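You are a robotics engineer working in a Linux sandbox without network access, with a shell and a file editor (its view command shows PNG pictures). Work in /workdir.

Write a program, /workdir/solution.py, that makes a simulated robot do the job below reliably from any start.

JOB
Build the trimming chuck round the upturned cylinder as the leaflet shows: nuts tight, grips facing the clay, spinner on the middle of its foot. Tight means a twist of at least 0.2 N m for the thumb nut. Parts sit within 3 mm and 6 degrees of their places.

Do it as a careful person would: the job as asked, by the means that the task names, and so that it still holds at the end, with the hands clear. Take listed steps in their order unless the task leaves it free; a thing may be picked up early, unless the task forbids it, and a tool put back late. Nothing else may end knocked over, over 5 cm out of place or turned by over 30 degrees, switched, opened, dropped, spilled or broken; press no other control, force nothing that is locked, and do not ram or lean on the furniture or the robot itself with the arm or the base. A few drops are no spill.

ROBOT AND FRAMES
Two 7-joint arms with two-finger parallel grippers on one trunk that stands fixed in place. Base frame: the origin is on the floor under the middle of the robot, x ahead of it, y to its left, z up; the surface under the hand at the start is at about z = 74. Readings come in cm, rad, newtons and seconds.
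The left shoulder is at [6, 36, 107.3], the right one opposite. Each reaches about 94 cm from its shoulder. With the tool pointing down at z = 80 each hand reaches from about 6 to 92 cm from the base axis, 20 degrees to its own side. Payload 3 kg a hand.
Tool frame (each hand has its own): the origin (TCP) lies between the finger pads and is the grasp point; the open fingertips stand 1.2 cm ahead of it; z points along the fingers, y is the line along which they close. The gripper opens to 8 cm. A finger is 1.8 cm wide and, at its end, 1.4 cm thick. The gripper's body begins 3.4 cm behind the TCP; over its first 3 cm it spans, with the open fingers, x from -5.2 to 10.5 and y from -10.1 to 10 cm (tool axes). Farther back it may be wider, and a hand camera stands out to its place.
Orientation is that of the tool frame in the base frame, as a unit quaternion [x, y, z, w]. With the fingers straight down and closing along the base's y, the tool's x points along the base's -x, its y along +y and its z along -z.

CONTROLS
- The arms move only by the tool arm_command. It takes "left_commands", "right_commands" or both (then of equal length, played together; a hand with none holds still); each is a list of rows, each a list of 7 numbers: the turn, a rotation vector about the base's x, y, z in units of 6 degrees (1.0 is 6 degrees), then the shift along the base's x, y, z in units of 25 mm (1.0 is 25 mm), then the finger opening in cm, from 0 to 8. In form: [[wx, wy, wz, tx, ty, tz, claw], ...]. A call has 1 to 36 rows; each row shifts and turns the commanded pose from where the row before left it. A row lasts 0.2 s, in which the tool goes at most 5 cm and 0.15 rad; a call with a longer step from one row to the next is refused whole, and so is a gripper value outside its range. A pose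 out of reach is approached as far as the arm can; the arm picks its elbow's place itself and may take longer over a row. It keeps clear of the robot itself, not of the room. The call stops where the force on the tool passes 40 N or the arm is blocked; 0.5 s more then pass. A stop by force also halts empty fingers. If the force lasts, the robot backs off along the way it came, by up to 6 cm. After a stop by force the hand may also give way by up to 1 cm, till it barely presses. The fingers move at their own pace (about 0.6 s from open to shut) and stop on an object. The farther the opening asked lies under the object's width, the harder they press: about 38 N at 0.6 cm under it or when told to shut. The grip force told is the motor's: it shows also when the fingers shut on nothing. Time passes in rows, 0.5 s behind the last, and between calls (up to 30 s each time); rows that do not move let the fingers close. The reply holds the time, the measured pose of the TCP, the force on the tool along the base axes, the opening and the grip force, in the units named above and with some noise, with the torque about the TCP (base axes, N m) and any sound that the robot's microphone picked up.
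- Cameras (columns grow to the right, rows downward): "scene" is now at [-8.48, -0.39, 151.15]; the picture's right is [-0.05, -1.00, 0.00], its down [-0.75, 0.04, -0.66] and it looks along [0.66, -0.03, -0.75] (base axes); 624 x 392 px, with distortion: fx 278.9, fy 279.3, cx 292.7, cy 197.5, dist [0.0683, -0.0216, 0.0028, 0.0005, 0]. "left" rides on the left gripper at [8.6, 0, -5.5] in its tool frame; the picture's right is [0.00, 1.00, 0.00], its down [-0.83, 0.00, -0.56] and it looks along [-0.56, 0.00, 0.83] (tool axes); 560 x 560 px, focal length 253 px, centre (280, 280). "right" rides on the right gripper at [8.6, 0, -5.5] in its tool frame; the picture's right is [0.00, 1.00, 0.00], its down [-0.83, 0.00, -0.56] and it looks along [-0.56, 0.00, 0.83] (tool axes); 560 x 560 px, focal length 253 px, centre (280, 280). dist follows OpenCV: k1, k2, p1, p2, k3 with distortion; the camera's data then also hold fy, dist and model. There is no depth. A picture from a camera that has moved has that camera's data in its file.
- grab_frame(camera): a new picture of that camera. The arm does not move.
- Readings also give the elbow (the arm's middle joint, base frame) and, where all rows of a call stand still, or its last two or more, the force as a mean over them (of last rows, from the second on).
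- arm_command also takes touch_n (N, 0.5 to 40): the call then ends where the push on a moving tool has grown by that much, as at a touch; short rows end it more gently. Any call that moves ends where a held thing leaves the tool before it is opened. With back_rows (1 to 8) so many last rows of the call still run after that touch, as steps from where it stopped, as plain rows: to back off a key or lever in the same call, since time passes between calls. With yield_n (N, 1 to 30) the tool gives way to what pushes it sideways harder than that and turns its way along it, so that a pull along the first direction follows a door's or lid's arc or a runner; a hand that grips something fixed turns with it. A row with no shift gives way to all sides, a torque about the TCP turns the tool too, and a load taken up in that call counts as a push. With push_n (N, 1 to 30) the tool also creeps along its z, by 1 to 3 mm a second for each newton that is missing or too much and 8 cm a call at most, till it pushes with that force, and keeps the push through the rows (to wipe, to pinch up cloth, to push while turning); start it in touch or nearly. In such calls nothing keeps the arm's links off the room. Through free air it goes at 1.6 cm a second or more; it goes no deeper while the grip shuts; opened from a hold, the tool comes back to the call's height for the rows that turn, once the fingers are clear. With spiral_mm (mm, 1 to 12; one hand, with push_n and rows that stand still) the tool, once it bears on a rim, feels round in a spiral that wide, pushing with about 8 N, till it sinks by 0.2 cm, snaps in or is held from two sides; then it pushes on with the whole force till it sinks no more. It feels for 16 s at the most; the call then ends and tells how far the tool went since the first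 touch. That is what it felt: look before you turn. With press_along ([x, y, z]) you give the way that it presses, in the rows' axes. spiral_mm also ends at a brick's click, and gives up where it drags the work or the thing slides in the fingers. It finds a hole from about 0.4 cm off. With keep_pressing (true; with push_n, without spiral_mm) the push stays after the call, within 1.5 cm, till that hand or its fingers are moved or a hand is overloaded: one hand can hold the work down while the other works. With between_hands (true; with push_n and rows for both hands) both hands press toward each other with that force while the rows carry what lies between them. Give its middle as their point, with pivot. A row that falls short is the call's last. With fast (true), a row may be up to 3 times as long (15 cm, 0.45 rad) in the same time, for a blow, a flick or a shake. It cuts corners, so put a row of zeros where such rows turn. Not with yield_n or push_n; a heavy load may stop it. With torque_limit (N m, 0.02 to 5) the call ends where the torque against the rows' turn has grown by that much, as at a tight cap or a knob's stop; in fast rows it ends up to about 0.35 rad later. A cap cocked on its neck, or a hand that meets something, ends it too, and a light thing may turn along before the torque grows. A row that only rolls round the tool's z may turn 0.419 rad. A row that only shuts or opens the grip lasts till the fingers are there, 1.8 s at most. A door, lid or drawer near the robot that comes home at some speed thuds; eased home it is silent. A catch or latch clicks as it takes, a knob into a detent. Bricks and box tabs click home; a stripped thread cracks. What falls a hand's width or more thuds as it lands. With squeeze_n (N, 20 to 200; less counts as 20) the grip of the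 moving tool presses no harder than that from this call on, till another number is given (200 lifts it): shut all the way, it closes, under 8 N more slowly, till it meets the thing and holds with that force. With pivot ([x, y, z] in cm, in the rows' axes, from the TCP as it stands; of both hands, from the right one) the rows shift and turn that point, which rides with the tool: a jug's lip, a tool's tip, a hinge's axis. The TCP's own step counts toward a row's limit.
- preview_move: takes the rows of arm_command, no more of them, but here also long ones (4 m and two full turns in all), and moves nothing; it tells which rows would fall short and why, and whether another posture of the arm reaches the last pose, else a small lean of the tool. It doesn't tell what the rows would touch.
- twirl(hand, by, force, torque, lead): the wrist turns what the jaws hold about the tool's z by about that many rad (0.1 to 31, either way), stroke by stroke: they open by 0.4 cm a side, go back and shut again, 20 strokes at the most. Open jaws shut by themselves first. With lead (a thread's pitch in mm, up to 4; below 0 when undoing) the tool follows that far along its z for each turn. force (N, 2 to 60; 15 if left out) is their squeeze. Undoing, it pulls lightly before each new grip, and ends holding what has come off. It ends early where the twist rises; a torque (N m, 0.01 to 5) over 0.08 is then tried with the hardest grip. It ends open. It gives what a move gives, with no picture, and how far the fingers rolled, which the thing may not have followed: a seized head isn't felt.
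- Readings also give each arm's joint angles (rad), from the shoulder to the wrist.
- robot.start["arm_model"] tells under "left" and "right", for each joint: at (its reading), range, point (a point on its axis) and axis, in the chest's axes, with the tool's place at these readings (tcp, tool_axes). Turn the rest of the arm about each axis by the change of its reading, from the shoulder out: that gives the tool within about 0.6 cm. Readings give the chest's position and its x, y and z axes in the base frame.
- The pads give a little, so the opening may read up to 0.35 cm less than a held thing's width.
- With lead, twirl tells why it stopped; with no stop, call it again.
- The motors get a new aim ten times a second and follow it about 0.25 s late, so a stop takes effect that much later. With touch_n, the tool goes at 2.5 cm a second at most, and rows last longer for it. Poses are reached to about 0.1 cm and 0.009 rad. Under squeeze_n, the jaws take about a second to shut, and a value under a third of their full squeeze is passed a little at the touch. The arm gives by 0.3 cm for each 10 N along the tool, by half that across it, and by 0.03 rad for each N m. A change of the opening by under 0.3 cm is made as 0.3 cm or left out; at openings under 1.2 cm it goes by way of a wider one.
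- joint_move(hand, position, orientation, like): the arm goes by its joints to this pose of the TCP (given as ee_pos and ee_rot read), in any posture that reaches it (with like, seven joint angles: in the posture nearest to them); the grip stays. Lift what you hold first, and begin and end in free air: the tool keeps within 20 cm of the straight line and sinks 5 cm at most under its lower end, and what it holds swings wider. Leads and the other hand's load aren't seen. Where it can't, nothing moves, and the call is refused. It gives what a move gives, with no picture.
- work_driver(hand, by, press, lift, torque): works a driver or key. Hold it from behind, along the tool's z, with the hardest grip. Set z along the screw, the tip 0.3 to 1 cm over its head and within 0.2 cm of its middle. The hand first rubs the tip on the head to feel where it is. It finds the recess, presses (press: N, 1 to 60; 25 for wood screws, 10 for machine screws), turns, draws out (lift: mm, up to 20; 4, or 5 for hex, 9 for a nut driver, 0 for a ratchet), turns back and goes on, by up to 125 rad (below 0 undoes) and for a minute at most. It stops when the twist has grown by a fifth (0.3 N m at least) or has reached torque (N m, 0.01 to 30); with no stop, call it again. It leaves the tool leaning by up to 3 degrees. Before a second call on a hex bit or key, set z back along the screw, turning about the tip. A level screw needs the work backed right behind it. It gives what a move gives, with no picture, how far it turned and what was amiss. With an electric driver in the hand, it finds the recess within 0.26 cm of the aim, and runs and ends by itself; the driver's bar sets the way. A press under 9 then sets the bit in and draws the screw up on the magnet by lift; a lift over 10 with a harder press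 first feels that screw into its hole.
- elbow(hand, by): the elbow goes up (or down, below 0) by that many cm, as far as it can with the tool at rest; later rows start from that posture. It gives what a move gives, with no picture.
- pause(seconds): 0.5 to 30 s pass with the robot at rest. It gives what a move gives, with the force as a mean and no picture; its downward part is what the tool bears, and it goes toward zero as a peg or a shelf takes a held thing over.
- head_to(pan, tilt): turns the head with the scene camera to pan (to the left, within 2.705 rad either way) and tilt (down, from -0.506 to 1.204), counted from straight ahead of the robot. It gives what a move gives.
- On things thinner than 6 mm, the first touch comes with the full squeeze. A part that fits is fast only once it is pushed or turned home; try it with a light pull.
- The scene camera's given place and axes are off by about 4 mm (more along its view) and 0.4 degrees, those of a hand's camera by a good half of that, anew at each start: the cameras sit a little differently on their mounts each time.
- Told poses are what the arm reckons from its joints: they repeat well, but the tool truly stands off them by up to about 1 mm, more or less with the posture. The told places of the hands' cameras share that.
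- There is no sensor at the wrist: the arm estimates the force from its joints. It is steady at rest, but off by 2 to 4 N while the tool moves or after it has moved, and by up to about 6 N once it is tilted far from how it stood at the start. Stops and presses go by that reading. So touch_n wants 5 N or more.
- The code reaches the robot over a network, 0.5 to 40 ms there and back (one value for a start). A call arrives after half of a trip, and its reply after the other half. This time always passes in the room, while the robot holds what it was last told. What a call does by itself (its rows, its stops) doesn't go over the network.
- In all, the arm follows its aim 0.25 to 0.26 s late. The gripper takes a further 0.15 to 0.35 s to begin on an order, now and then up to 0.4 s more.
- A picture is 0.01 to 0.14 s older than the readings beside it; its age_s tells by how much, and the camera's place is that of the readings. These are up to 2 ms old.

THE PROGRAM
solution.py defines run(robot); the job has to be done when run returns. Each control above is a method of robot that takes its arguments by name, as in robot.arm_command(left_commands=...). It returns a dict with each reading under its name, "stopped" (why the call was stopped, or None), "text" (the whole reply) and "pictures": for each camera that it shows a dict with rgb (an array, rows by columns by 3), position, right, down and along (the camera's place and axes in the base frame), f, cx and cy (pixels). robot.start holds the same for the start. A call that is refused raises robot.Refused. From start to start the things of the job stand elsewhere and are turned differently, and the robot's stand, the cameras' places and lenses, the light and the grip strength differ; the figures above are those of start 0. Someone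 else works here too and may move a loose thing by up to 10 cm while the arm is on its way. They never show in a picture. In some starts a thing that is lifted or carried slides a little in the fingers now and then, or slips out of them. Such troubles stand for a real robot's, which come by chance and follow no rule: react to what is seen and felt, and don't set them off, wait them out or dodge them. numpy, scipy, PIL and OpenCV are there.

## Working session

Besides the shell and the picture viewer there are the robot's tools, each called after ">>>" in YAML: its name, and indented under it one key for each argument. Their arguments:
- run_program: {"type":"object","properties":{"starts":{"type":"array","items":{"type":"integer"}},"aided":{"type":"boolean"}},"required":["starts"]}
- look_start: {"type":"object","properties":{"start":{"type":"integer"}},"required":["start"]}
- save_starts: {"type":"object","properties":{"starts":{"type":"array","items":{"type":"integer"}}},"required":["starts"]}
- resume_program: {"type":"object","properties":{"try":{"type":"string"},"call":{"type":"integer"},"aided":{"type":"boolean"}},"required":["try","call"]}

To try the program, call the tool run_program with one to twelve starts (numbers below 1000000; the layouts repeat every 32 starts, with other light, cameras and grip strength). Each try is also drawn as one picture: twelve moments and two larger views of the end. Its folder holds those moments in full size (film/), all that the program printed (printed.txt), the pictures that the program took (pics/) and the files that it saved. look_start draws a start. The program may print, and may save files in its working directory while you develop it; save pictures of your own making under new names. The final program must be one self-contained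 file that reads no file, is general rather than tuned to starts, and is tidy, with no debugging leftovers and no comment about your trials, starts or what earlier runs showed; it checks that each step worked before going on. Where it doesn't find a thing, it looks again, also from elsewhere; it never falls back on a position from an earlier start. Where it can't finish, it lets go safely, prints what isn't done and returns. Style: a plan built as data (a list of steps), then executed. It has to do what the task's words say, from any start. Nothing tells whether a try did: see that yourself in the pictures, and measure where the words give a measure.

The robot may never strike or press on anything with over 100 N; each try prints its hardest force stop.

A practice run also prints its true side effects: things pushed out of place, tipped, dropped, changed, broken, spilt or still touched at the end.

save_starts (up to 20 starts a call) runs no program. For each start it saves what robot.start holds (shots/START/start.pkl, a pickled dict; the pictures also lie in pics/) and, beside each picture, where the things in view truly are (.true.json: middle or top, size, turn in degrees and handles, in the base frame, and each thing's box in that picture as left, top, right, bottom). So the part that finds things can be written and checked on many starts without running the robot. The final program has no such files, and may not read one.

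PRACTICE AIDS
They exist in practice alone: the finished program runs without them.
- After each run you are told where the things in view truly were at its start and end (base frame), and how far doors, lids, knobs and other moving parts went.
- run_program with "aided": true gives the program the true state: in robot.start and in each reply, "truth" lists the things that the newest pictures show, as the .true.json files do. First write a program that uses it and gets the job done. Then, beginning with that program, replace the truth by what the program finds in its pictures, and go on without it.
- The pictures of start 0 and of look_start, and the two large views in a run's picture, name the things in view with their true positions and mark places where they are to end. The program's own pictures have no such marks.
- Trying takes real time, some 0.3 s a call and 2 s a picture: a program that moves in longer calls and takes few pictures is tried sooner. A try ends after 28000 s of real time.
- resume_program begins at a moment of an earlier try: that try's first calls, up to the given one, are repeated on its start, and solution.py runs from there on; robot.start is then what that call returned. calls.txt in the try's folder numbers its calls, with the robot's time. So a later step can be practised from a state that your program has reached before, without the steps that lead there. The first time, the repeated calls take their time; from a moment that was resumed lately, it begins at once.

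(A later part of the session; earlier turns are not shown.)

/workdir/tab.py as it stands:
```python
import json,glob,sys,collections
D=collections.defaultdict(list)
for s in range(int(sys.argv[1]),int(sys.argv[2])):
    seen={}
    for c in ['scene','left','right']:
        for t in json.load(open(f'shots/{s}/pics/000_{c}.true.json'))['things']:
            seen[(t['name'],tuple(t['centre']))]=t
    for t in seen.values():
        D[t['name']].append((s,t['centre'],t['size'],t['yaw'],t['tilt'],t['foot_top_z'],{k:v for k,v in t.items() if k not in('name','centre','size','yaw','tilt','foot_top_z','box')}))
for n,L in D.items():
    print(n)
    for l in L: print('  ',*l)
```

View /workdir/v/a.png

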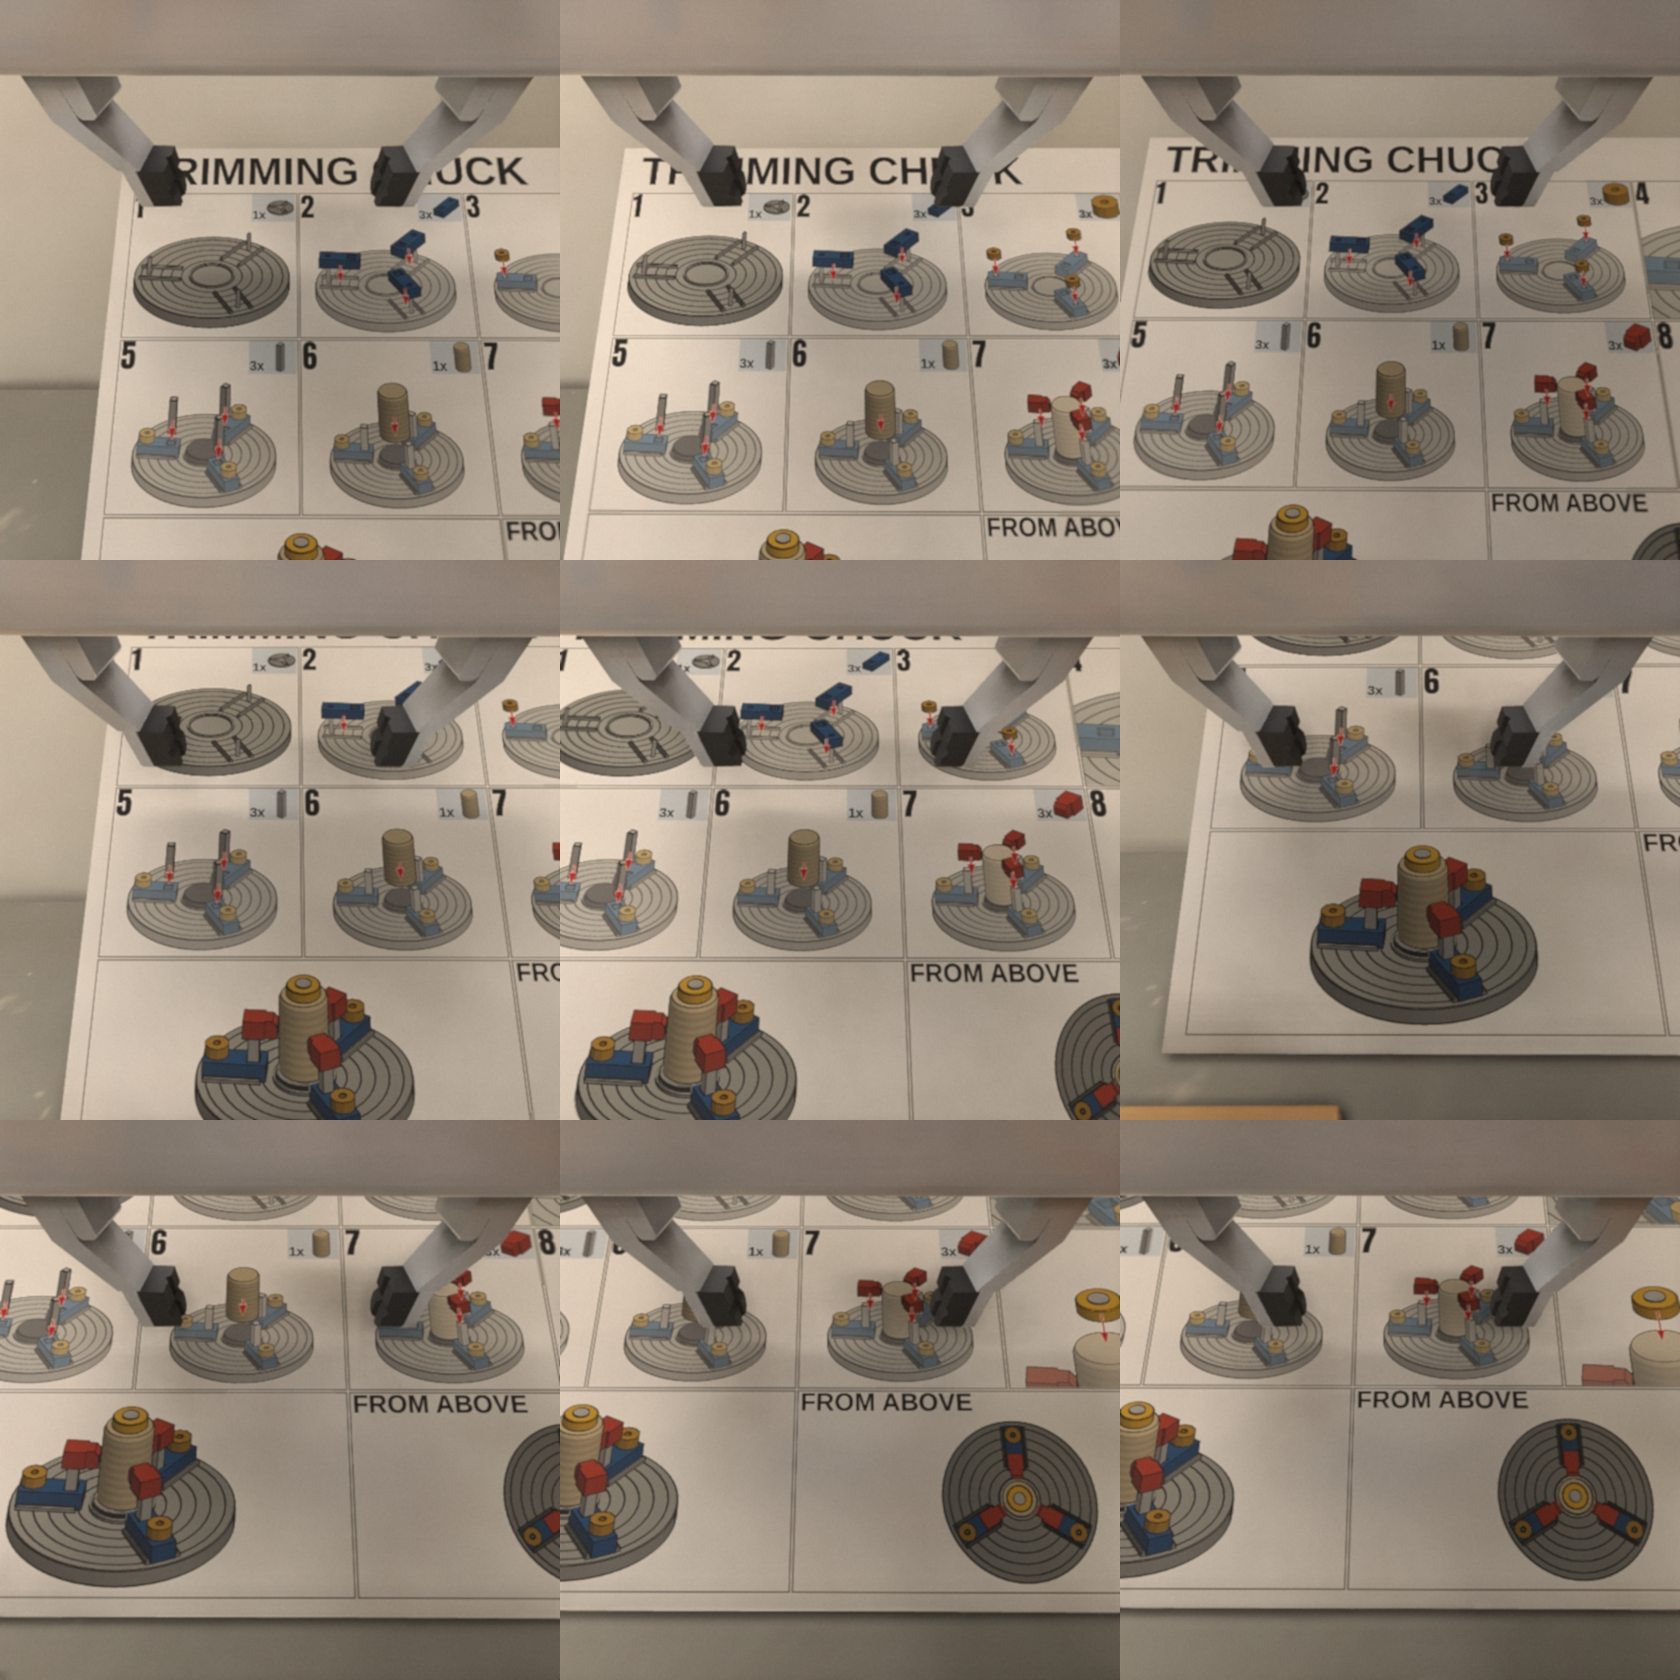

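View /workdir/v/b.png

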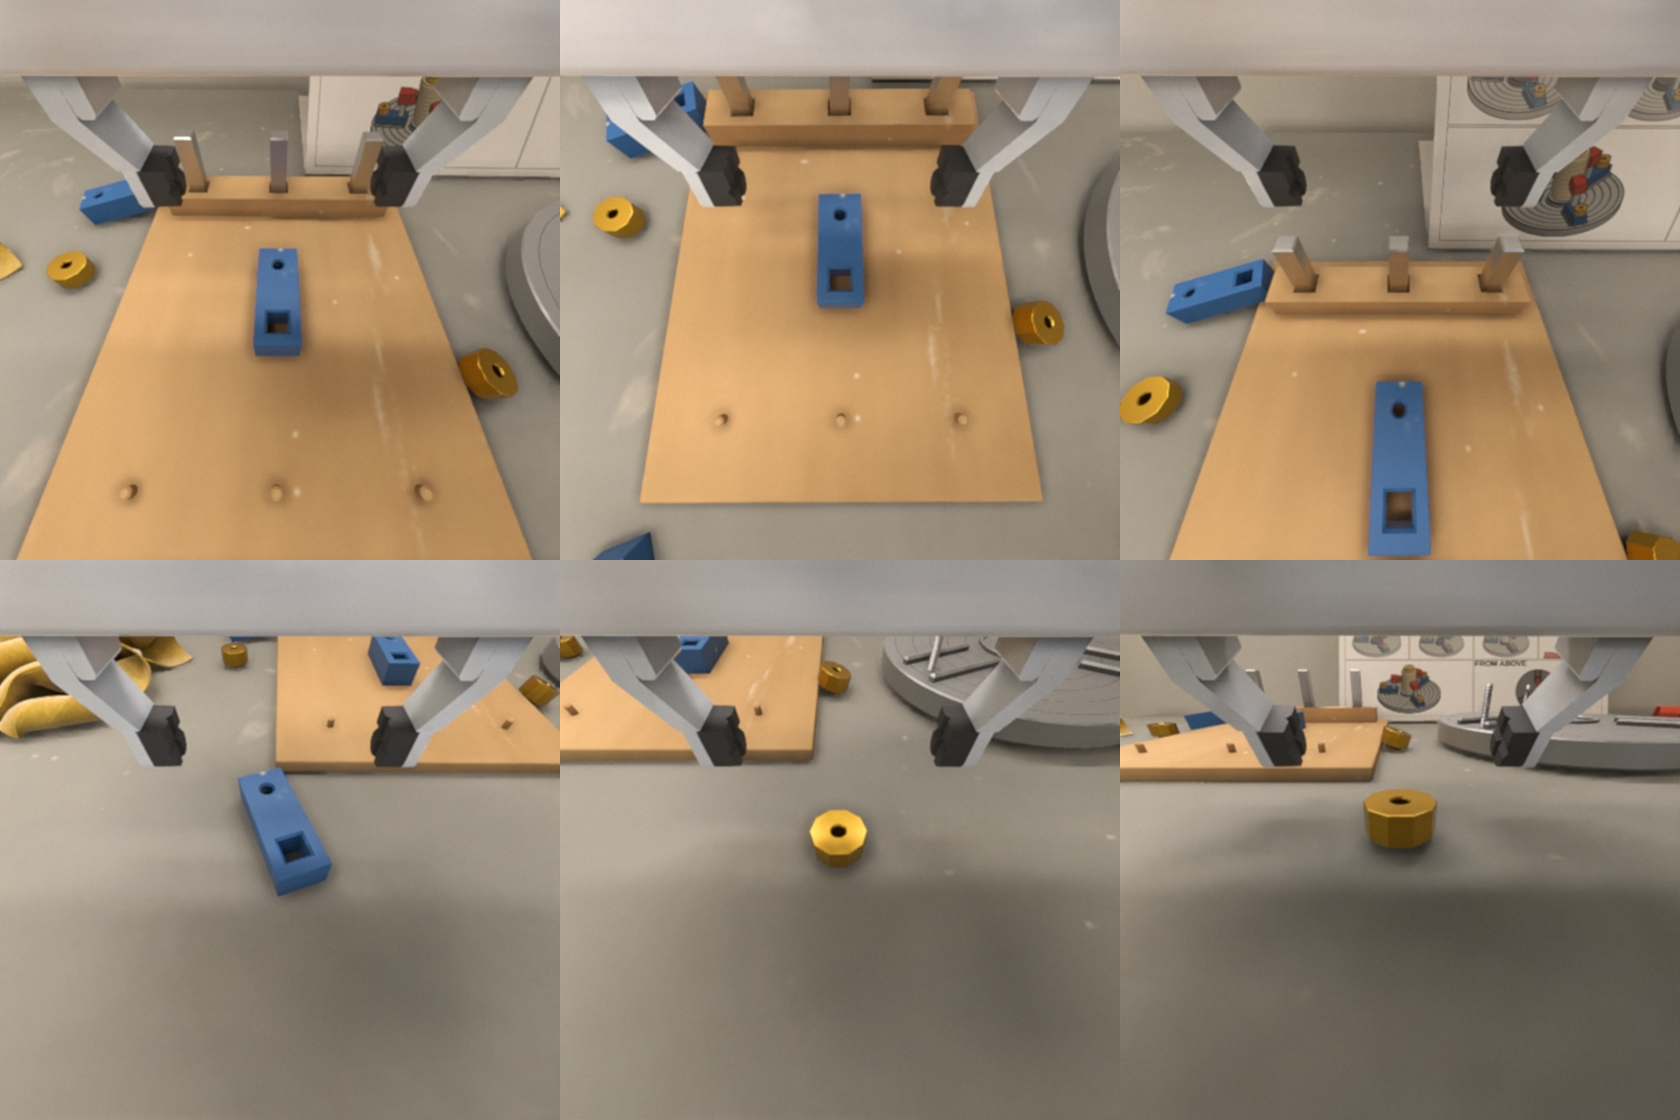

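View /workdir/v/c.png

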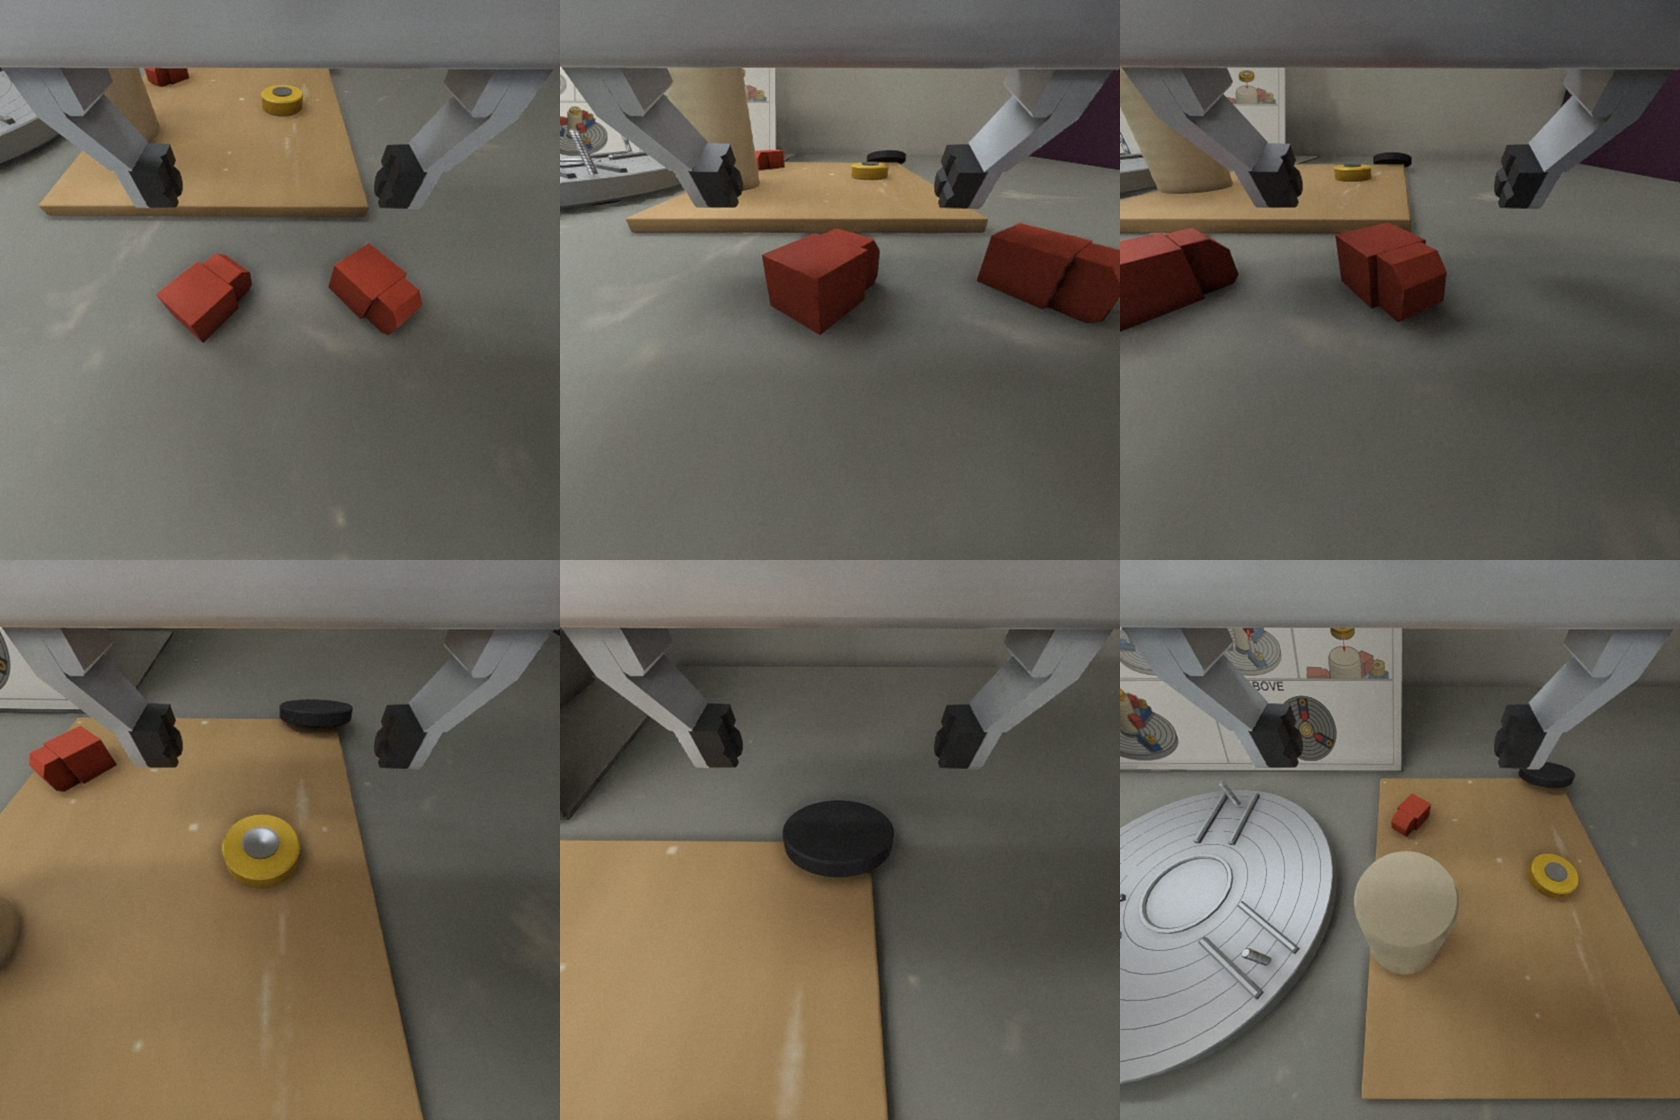

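```bash
cd /workdir
cat > base.py <<'E'
import numpy as np, time, pickle, json
from scipy.spatial.transform import Rotation as Rot
def Rz(a): return Rot.from_euler('z',a,degrees=True).as_matrix()
def Ry(a): return Rot.from_euler('y',a,degrees=True).as_matrix()
def Rx(a): return Rot.from_euler('x',a,degrees=True).as_matrix()
DOWN=np.diag([-1.,1,-1])
class B:
    def __init__(s,robot):
        s.robot=robot; s.r=robot.start; s.g={'left':8,'right':8}; s.log=[]
        if 'left_ee_pos' not in s.r: s.r=robot.pause(seconds=0.5)
        for h in s.g: s.g[h]=8 if s.r[h+'_finger_force']<3 and s.r[h+'_gripper_width']>7.8 else (0 if s.r[h+'_finger_force']>3 else s.r[h+'_gripper_width'])
    def pose(s,h): return np.array(s.r[h+'_ee_pos']),Rot.from_quat(s.r[h+'_ee_rot']).as_matrix()
    def go(s,h,p=None,R=None,g=None,step=3,still=1,tag='',**kw):
        p0,R0=s.pose(h)
        if p is None:p=p0
        if R is None:R=R0
        if g is not None: s.g[h]=g
        g=s.g[h]
        w=Rot.from_matrix(R@R0.T).as_rotvec(); d=np.array(p)-p0
        n=int(max(1,np.ceil(np.linalg.norm(d)/step),np.ceil(np.linalg.norm(w)/0.14)))
        rows=[list(w/n/np.radians(6))+list(d/n/2.5)+[g]]*n+[[0]*6+[g]]*still
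        s.r=s.robot.arm_command(**{h+'_commands':rows},**kw)
        s.show(h,tag,p,R)
    def show(s,h,tag='',p=None,R=None):
        r=s.r; p1,R1=s.pose(h)
        e='' if p is None else f'err {np.round(p1-p,2)} {np.round(np.degrees(Rot.from_matrix(R1@R.T).as_rotvec()),1)}'
        extra={k:v for k,v in r.items() if not (k.startswith(('left','right','chest','head')) or k in('text','t','truth','pictures','stopped'))}
        print(tag,h,r['t'],p1,e,'F',r[h+'_wrist_force'],'T',r[h+'_ft_torque'],'w',r[h+'_gripper_width'],r[h+'_finger_force'],r['stopped'] or '',extra or '')
    def look(s,h,tag=''):
        r=s.robot.grab_frame(camera=h)
        s.log.append(dict(tag=tag,cam=h,pic=r['pictures'][h],truth=r.get('truth'),read={k:v for k,v in s.r.items() if k not in('pictures','truth')}))
        return r
    def save(s): pickle.dump(s.log,open('log.pkl','wb'))
E
cat base.py - > solution.py <<'E'
def run(robot):
    b=B(robot); P=np.array([66.4,9,75.7])
    print(type(robot.start['truth']), str(robot.start['truth'])[:300])
    def aim(h,t,yaw,pitch,d,tag):
        R=Rz(yaw)@Ry(pitch)@DOWN
        cam=np.array(t)-d*(R@np.array([-.563,0,.826])); b.go(h,cam-R@np.array([8.6,0,-5.5]),R); b.look(h,tag)
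    for yaw,pitch,d in [(0,0,24),(0,15,22),(-60,0,22),(-110,10,22),(-20,10,20),(40,0,22),(90,10,22),(130,10,22),(60,-10,24),(0,-15,24)]:
        aim('left',P,yaw,pitch,d,'plate')
    S=P+9.7*np.array([np.cos(np.radians(112)),np.sin(np.radians(112)),0])
    b.go('left',S+[0,0,12],DOWN)
    for yaw,pitch in [(0,0),(-60,0),(-60,-15),(20,-15)]:
        b.go('left',S+[0,0,6],Rz(yaw)@Ry(pitch)@DOWN); b.look('left','stud')
    b.go('left',S+[0,0,6],DOWN)
    for d in [0.03,0.05,-0.1,0.1,0.0,0.0,-0.03,-0.2]:
        b.go('left',b.pose('left')[0]+[d,0,0],DOWN,tag='small %.2f'%d)
    b.go('left',[55,10,105],DOWN)
    b.go('right',[55,-25,100],DOWN)
    b.go('right',[55,-18,104],Rz(90)@Ry(-45)@DOWN); b.look('right','hand')
    b.go('left',[55,10,105],Rz(90)@DOWN); b.look('right','hand')
    b.go('left',[55,10,105],Rz(-90)@DOWN); b.look('right','hand')
    b.go('left',g=2); b.go('left',still=3); b.look('right','hand'); b.look('left','fing')
    b.go('left',[55,10,105],DOWN)
    b.go('left',[55,5,105],Rx(-60)@DOWN,g=4); b.look('right','hand')
    r=robot.preview_move(left_commands=[[0,0,0,4,0,0,8],[0,0,0,20,0,0,8]]); print(r)
    b.save()
E
```

```text
(no output)
```

>>> run_program:
  starts: [2]
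  aided: true

```text
start 2: the program ran to its end; ended at 64 s after 54 calls; force stops 0; side effects: none; picture: runs/005_start2/film.png
truly, at the start (base frame, cm): chuck plate middle [66.4, 9.0, 76.6], turned -98.0 degrees; chuck slider middle [89.8, 34.2, 74.9], turned 29.0 degrees; chuck rod middle [76.0, 41.0, 77.9], turned -90.0 degrees; rubber grip middle [64.2, -15.4, 75.9], turned 155.0 degrees; chuck slider middle [66.0, 34.5, 75.8], turned 0.0 degrees; chuck rod middle [76.0, 34.5, 77.9], turned -90.0 degrees; rubber grip middle [55.3, -15.4, 75.9], turned 132.0 degrees; chuck slider middle [65.8, 50.9, 74.9], turned -179.0 degrees; chuck rod middle [76.0, 28.0, 77.9], turned -90.0 degrees; rubber grip middle [39.9, -12.0, 75.0], turned 52.0 degrees; rim cushion middle [82.0, -31.2, 74.5], turned -10.0 degrees; leather-hard cylinder middle [76.6, -17.9, 79.1], turned -101.0 degrees; trimming spinner middle [65.4, -23.3, 75.6], turned -86.0 degrees; thumb nut middle [73.1, 46.5, 75.2], turned 174.0 degrees; thumb nut middle [49.6, 34.0, 74.7], turned 56.0 degrees; thumb nut middle [69.3, 29.7, 75.6], turned 40.0 degrees
truly, at the end (base frame, cm): chuck plate middle [66.4, 9.0, 76.6], turned -98.0 degrees; chuck rod middle [76.0, 41.0, 77.9], turned -90.0 degrees; rubber grip middle [64.2, -15.4, 75.9], turned 155.0 degrees; chuck slider middle [66.0, 34.5, 75.8], turned 0.0 degrees; chuck rod middle [76.0, 34.5, 77.9], turned -90.0 degrees; rubber grip middle [55.3, -15.4, 75.9], turned 132.0 degrees; chuck slider middle [65.8, 50.9, 74.9], turned -179.0 degrees; chuck rod middle [76.0, 28.0, 77.9], turned -90.0 degrees; rubber grip middle [39.9, -12.0, 75.0], turned 52.0 degrees; rim cushion middle [82.0, -31.2, 74.5], turned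 -10.0 degrees; leather-hard cylinder middle [76.6, -17.9, 79.1], turned -101.0 degrees; trimming spinner middle [65.4, -23.3, 75.6], turned -86.0 degrees; thumb nut middle [73.1, 46.5, 75.2], turned 174.0 degrees; thumb nut middle [49.6, 34.0, 74.7], turned 56.0 degrees; thumb nut middle [69.3, 29.7, 75.6], turned 40.0 degrees; trimming board middle [64.5, -18.4, 74.4], turned -86.0 degrees
w 3.96 0.1  
{'stopped': None, 'text': 'left hand would fall short: row 2 (row 2: the arm is stretched; short by 30.0 cm and 0.0 rad; no clear posture reaches the last pose from here)', 'left hand would fall short': 'row 2 (row 2: the arm is stretched; short by 30.0 cm and 0.0 rad; no clear posture reaches the last pose from here)', 'truth': [{'name': 'chuck plate', 'centre': [66.4, 9.0, 76.6], 'size': [23.0, 22.9, 5.2], 'yaw': -98.0, 'tilt': 0, 'foot_top_z': [74.0, 79.2]}, {'name': 'chuck slider', 'centre': [89.8, 34.2, 74.9], 'size': [6.8, 2.6, 1.8], 'yaw': 29.0, 'tilt': 0, 'foot_top_z': [74.0, 75.8]}, {'name': 'chuck rod', 'centre': [76.0, 41.0, 77.9], 'size': [1.2, 1.2, 6.0], 'yaw': -90.0, 'tilt': 0, 'foot_top_z': [74.9, 80.9]}, {'name': 'rubber grip', 'centre': [64.2, -15.4, 75.9], 'size': [3.8, 2.4, 2.0], 'yaw': 155.0, 'tilt': 0, 'foot_top_z': [74.9, 76.9]}, {'name': 'chuck slider', 'centre': [66.0, 34.5, 75.8], 'size': [6.8, 2.6, 1.8], 'yaw': 0.0, 'tilt': 0, 'foot_top_z': [74.9, 76.7]}, {'name': 'chuck rod', 'centre': [76.0, 34.5, 77.9], 'size': [1.2, 1.2, 6.0], 'yaw': -90.0, 'tilt': 0, 'foot_top_z': [74.9, 80.9]}, {'name': 'rubber grip', 'centre': [55.3, -15.4, 75.9], 'size': [3.8, 2.4, 2.0], 'yaw': 132.0, 'tilt': 0, 'foot_top_z': [74.9, 76.9]}, {'name': 'chuck slider', 'centre': [65.8, 50.9, 74.9], 'size': [6.8, 2.6, 1.8], 'yaw': -179.0, 'tilt': 0, 'foot_top_z': [74.0, 75.8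]}, {'name': 'chuck rod', 'centre': [76.0, 28.0, 77.9], 'size': [1.2, 1.2, 6.0], 'yaw': -90.0, 'tilt': 0, 'foot_top_z': [74.9, 80.9]}, {'name': 'rubber grip', 'centre': [39.9, -12.0, 75.0], 'size': [3.8, 2.4, 2.0], 'yaw': 52.0, 'tilt': 0, 'foot_top_z': [74.0, 76.0]}, {'name': 'rim cushion', 'centre': [82.0, -31.2, 74.5], 'size': [5.8, 5.8, 1.0], 'yaw': -10.0, 'tilt': 0, 'foot_top_z': [74.0, 75.0]}, {'name': 'leather-hard cylinder', 'centre': [76.6, -17.9, 79.1], 'size': [5.4, 5.4, 8.5], 'yaw': -101.0, 'tilt': 0, 'foot_top_z': [74.9, 83.4]}, {'name': 'trimming spinner', 'centre': [65.4, -23.3, 75.6], 'size': [3.8, 3.8, 1.4], 'yaw': -86.0, 'tilt': 0, 'foot_top_z': [74.9, 76.2]}, {'name': 'thumb nut', 'centre': [73.1, 46.5, 75.2], 'size': [2.5, 2.6, 1.5], 'yaw': 174.0, 'tilt': 90, 'foot_top_z': [73.5, 77.0]}, {'name': 'thumb nut', 'centre': [49.6, 34.0, 74.7], 'size': [2.5, 2.6, 1.5], 'yaw': 56.0, 'tilt': 0, 'foot_top_z': [74.0, 75.5]}, {'name': 'thumb nut', 'centre': [69.3, 29.7, 75.6], 'size': [2.5, 2.6, 1.5], 'yaw': 40.0, 'tilt': 0, 'foot_top_z': [74.9, 76.4]}], 'pictures': {}}
```

```bash
cd /workdir; cut -c1-190 runs/005_start2/printed.txt | head -40; find . -name log.pkl; cat > mont.py <<'E'
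import cv2,numpy as np
def mont(L,cols,out='v/a.png',scale=1):
    L=[cv2.resize(i,None,fx=scale,fy=scale,interpolation=cv2.INTER_CUBIC if scale>1 else cv2.INTER_AREA) if scale!=1 else i for i in L]
    h=max(i.shape[0] for i in L); w=max(i.shape[1] for i in L)
    rows=(len(L)+cols-1)//cols; G=np.zeros((rows*h,cols*w,3),np.uint8)
    for k,i in enumerate(L): G[k//cols*h:k//cols*h+i.shape[0],k%cols*w:k%cols*w+i.shape[1]]=i
    cv2.imwrite(out,G[...,::-1])
E
python3 -c "
import pickle,glob
from mont import *
L=pickle.load(open(glob.glob('runs/005*/**/log.pkl',recursive=True)[0],'rb'))
mont([l['pic']['rgb'][::-1,::-1] for l in L if l['tag'] in('hand','fing')],3)
mont([l['pic']['rgb'][::-1,::-1][100:480,60:500] for l in L if l['tag'] in('stud',)],2,'v/b.png',1.5)
"
```

```text
<class 'list'> [{'name': 'chuck plate', 'centre': [66.4, 9.0, 76.6], 'size': [23.0, 22.9, 5.2], 'yaw': -98.0, 'tilt': 0, 'foot_top_z': [74.0, 79.2]}, {'name': 'chuck slider', 'centre': [89.8
 left 2.4 [61.46  8.93 90.05] err [-0.03 -0.07  0.03] [0. 0. 0.] F [-0.2, -1.9, 0.1] T [0.18, 0.08, -0.05] w 8.0 0.1  
 left 3.5 [66.07  8.99 88.9 ] err [ 0.05 -0.01 -0.02] [ 0.1 -0.1 -0.1] F [-0.3, 0.2, -0.4] T [-0.17, 0.0, -0.05] w 8.0 0.0  
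 left 5.9 [64.49 12.25 88.4 ] err [-0.02 -0.03  0.03] [ 0.1  0.2 -0. ] F [0.9, -2.2, 1.3] T [0.08, 0.07, 0.02] w 8.0 0.0  
 left 8.1 [66.85 10.45 88.77] err [-0.07  0.01 -0.07] [-0.3  0.2  0.1] F [-1.2, -2.6, -0.9] T [0.14, -0.07, -0.03] w 8.0 0.1  
 left 11.3 [65.85  9.32 87.01] err [ 0.11  0.08 -0.  ] [ 0.1  0.1 -0. ] F [0.0, 0.2, 0.3] T [-0.14, 0.1, -0.05] w 8.0 0.1  
 left 13.7 [63.47  6.56 88.36] err [-0.03 -0.01 -0.01] [-0.1  0.1  0.2] F [-1.9, -0.6, -1.2] T [-0.15, -0.11, -0.03] w 8.0 0.0  
 left 15.9 [66.44  7.5  88.83] err [ 0.04  0.03 -0.01] [ 0.1  0.1 -0.3] F [-0.2, -0.1, -1.2] T [-0.13, 0.16, 0.0] w 8.0 0.1  
 left 18.0 [67.4   7.74 88.84] err [ 0.02 -0.09  0.  ] [-0.3 -0.1  0.1] F [0.8, 0.9, -0.9] T [-0.14, 0.13, 0.04] w 8.0 0.2  
 left 20.8 [62.71  2.69 88.94] err [-0.03  0.03 -0.01] [ 0.  -0.2 -0. ] F [-1.7, -1.1, -0.4] T [-0.07, -0.19, 0.16] w 8.0 0.0  
 left 23.2 [57.89  8.93 88.33] err [-0.06 -0.07  0.07] [ 0.2 -0.2  0. ] F [0.0, -1.6, 0.1] T [-0.02, 0.01, 0.0] w 8.0 0.0  
 left 24.8 [62.81 18.08 87.73] err [0.04 0.09 0.03] [ 0.  -0.1  0.1] F [-1.2, -1.8, -0.3] T [0.06, -0.17, 0.05] w 8.0 0.0  
 left 26.1 [62.77 18.02 81.63] err [ 0.    0.03 -0.07] [-0.1  0.   0. ] F [-1.2, -0.1, 1.0] T [-0.07, 0.04, -0.06] w 8.0 0.0  
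 left 28.5 [62.77 17.99 81.71] err [ 0.   -0.    0.01] [ 0.   0.  -0.3] F [-0.4, 0.0, 0.8] T [-0.26, 0.05, -0.19] w 8.0 0.2  
 left 29.7 [62.79 18.02 81.68] err [ 0.02  0.03 -0.02] [ 0.1  0.2 -0. ] F [-1.2, 0.8, 1.6] T [-0.07, -0.18, -0.04] w 8.0 0.1  
 left 32.5 [62.73 17.95 81.71] err [-0.04 -0.04  0.01] [ 0.2 -0.5  0.2] F [-2.7, -1.6, -1.5] T [0.06, -0.33, -0.09] w 8.0 0.0  
 left 34.1 [62.81 18.03 81.7 ] err [0.04 0.04 0.  ] [ 0.   0.3 -0.1] F [0.6, -1.0, -0.4] T [0.13, -0.09, 0.02] w 8.0 0.0  
small 0.03 left 35.0 [62.81 18.03 81.7 ] err [-0.03  0.    0.  ] [ 0.   0.3 -0.1] F [0.7, -1.0, -0.4] T [0.15, -0.08, 0.04] w 8.0 0.1  
small 0.05 left 36.0 [62.89 18.05 81.72] err [0.03 0.02 0.02] [ 0.1 -0.2 -0.1] F [-0.5, -1.0, -0.4] T [0.04, -0.19, -0.04] w 8.0 0.1  
small -0.10 left 36.9 [62.8  18.04 81.72] err [ 0.01 -0.01  0.  ] [ 0.1 -0.2 -0.1] F [-0.4, -0.7, 1.1] T [0.09, -0.19, -0.06] w 8.0 0.1  
small 0.10 left 37.9 [62.87 17.99 81.7 ] err [-0.03 -0.05 -0.02] [-0.3  0.1  0.2] F [-0.6, -1.4, -0.2] T [0.18, -0.07, -0.07] w 8.0 0.0  
small 0.00 left 38.8 [62.88 17.99 81.73] err [0.01 0.   0.03] [0.2 0.1 0.2] F [-0.9, -0.3, 0.5] T [0.05, -0.06, -0.08] w 8.0 0.1  
small 0.00 left 39.8 [62.87 18.02 81.72] err [-0.01  0.03 -0.01] [-0.3  0.1 -0.3] F [0.0, -0.2, 0.1] T [0.02, -0.03, -0.1] w 8.0 0.0  
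small -0.03 left 40.7 [62.87 18.   81.72] err [ 0.03 -0.02  0.  ] [ 0.3 -0.3  0.2] F [0.7, 0.4, -0.2] T [-0.02, 0.01, -0.14] w 8.0 0.1  
small -0.20 left 41.6 [62.64 18.03 81.72] err [-0.03  0.03  0.  ] [-0.1  0.1 -0.1] F [0.0, 0.2, -0.6] T [0.04, 0.01, -0.12] w 8.0 0.0  
 left 44.2 [ 54.99  10.04 104.98] err [-0.01  0.04 -0.02] [-0.1  0.  -0.1] F [1.2, -0.7, 0.8] T [-0.11, 0.21, -0.15] w 8.0 0.1  
 right 45.3 [ 55.   -25.    99.95] err [ 0.    0.   -0.05] [0.  0.  0.1] F [2.6, -1.8, 0.2] T [0.33, 0.28, -0.07] w 8.0 0.1  
 right 48.6 [ 54.94 -18.   104.04] err [-0.06  0.    0.04] [ 0.1 -0.  -0.4] F [2.1, 0.9, -0.8] T [-0.06, 0.15, 0.13] w 8.0 0.1  
 left 51.8 [ 55.     9.95 105.05] err [ 0.   -0.05  0.05] [-0.  -0.2  0.1] F [-0.6, -1.6, -0.2] T [0.16, 0.01, 0.03] w 8.0 0.0  
 left 54.0 [ 54.98   9.91 105.02] err [-0.02 -0.09  0.02] [   0.2   -0.2 -132.5] F [-1.0, -0.2, 0.0] T [-0.12, -0.08, -0.04] w 8.0 0.0  
 left 55.6 [ 54.96  10.   105.02] err [-0.02  0.09  0.  ] [-0.1  0.4 -0. ] F [0.1, 0.0, 0.3] T [-0.17, 0.0, -0.05] w 1.96 0.1  
 left 56.9 [ 54.96  10.   105.02] err [0. 0. 0.] [0. 0. 0.] F [0.1, -0.1, 0.4] T [-0.15, 0.01, -0.02] w 1.96 0.1  
 left 61.3 [ 54.99  10.02 105.02] err [-0.01  0.02  0.02] [-0.2 -0.3  0.1] F [-0.2, -0.8, -1.1] T [0.23, 0.0, 0.16] w 1.96 0.0  
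 left 63.7 [ 54.99   4.94 104.99] err [-0.01 -0.06 -0.01] [ 0.1  0.2 -0.5] F [1.4, 0.5, 0.6] T [-0.07, 0.15, -0.13] w 3.96 0.1  
{'stopped': None, 'text': 'left hand would fall short: row 2 (row 2: the arm is stretched; short by 30.0 cm and 0.0 rad; no clear posture reaches the last pose from here)', 'left hand would 
./runs/005_start2/log.pkl
```

View /workdir/v/a.png

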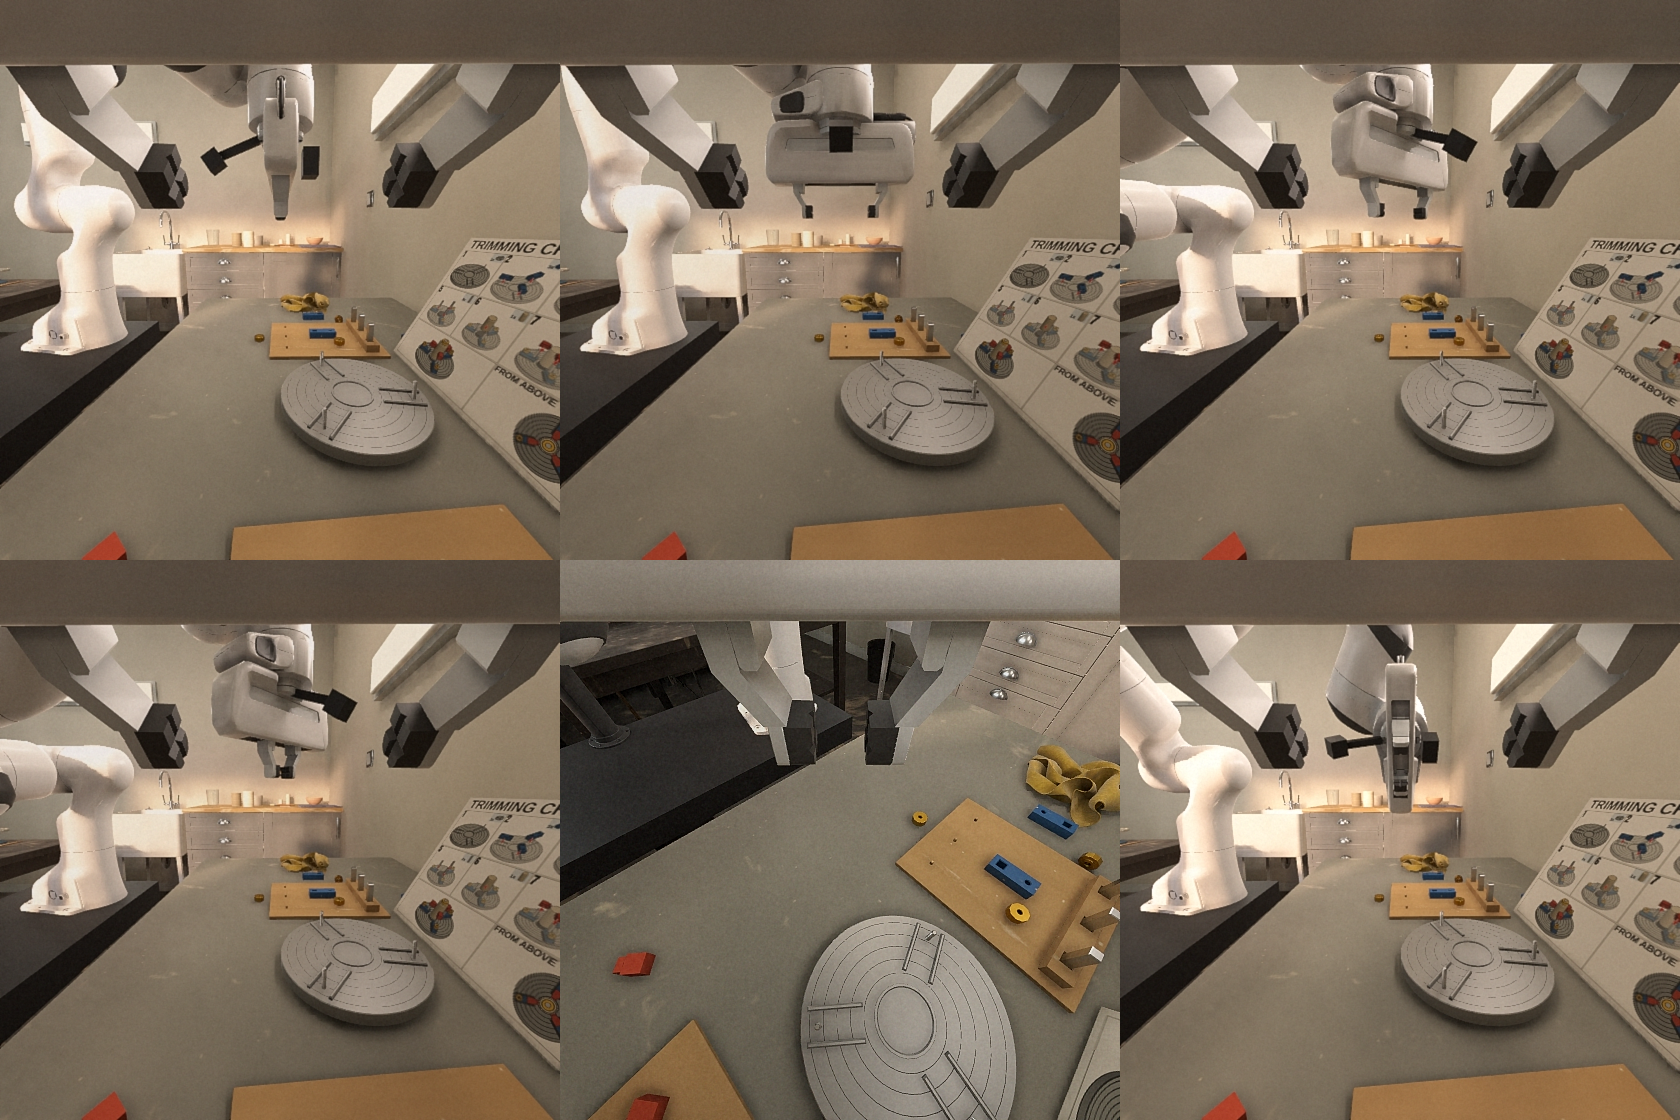

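View /workdir/v/b.png

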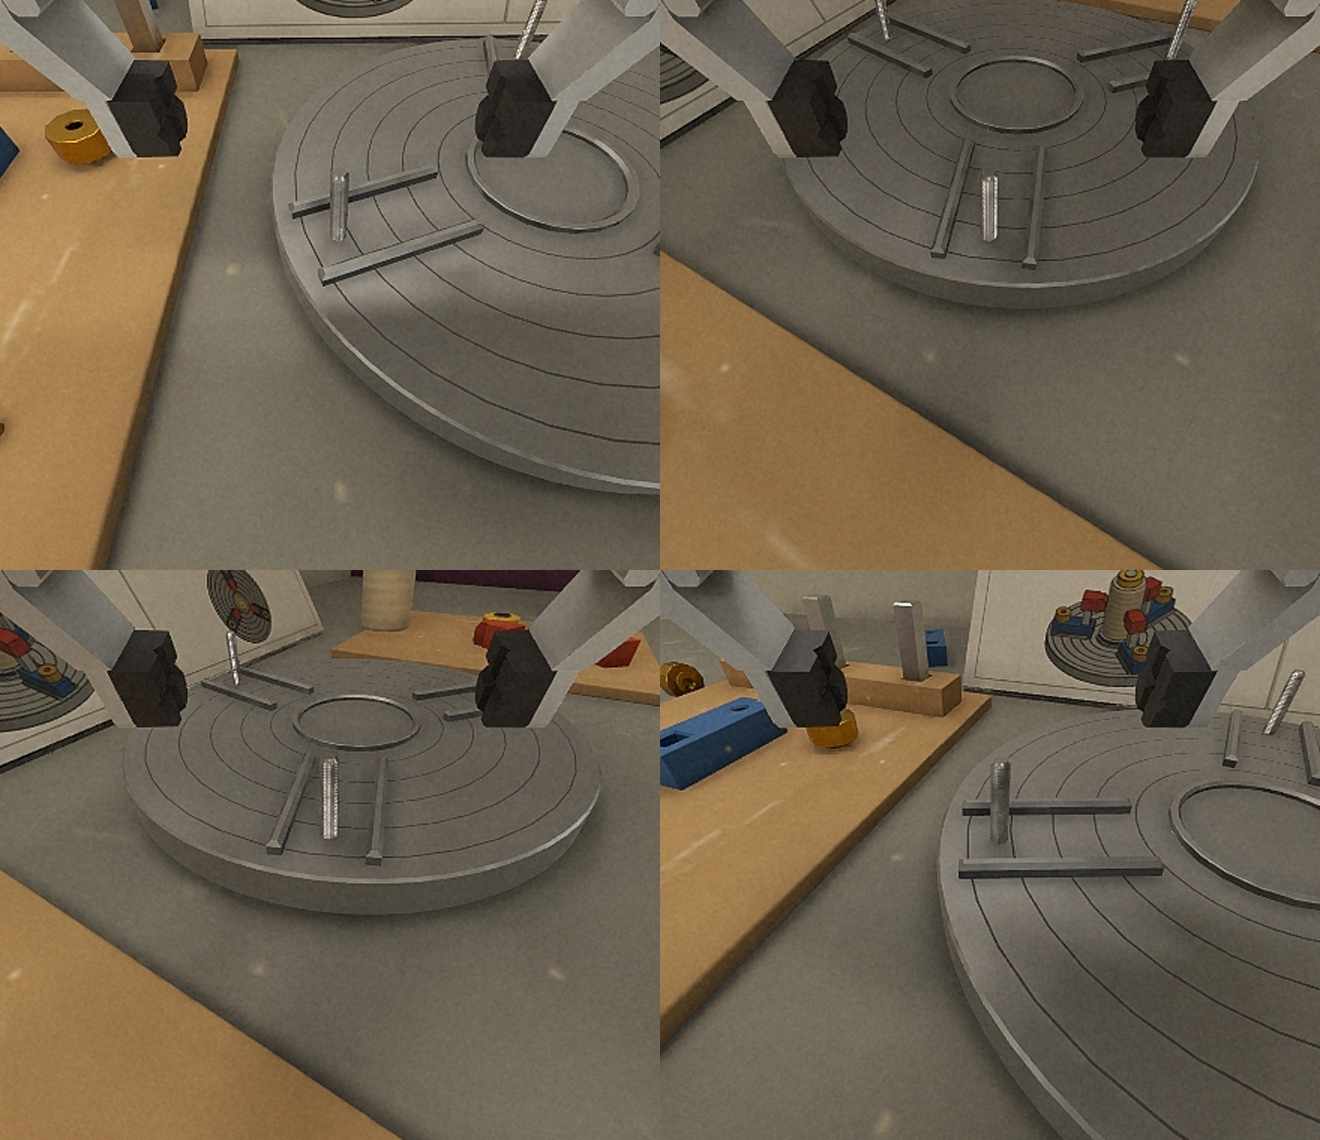

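```bash
cd /workdir; cat > m1.py <<'E'
import pickle,numpy as np,cv2
from mont import *
from scipy.spatial.transform import Rotation as Rot
from scipy.optimize import least_squares
from scipy.ndimage import map_coordinates,gaussian_filter
L=pickle.load(open('runs/005_start2/log.pkl','rb'))
V=[l['pic'] for l in L if l['tag'] in('plate','stud')]
def cam(p,d=np.zeros(6)):
    R=np.array([p['right'],p['down'],p['along']]).T
    u,_,vt=np.linalg.svd(R);R=u@vt
    return np.array(p['position'])+R@d[:3],R@Rot.from_rotvec(d[3:]).as_matrix()
def proj(p,X,d=np.zeros(6)):
    c,R=cam(p,d);Y=(X-c)@R;return Y[...,:2]/Y[...,2:]*p['f']+[p['cx']-.5,p['cy']-.5]
if __name__=='__main__':
  out=[]
  for p in V[1],V[6]:
    a=np.radians(-8);g=np.arange(-12,12,0.03);x,y=np.meshgrid(g,g)
    X=np.stack([66.4+x*np.cos(a)+y*np.sin(a),9+x*np.sin(a)-y*np.cos(a),75.6+0*x],-1)
    uv=proj(p,X).astype(np.float32);im=cv2.remap(p['rgb'],uv[...,0],uv[...,1],cv2.INTER_CUBIC)
    for k in range(-12,13): cv2.line(im,(int((k+12)/.03),395),(int((k+12)/.03),405),(255,0,0));cv2.line(im,(395,int((k+12)/.03)),(405,int((k+12)/.03)),(255,0,0))
    out.append(im)
  mont(out,2)
E
python3 m1.py
```

```text
(no output)
```

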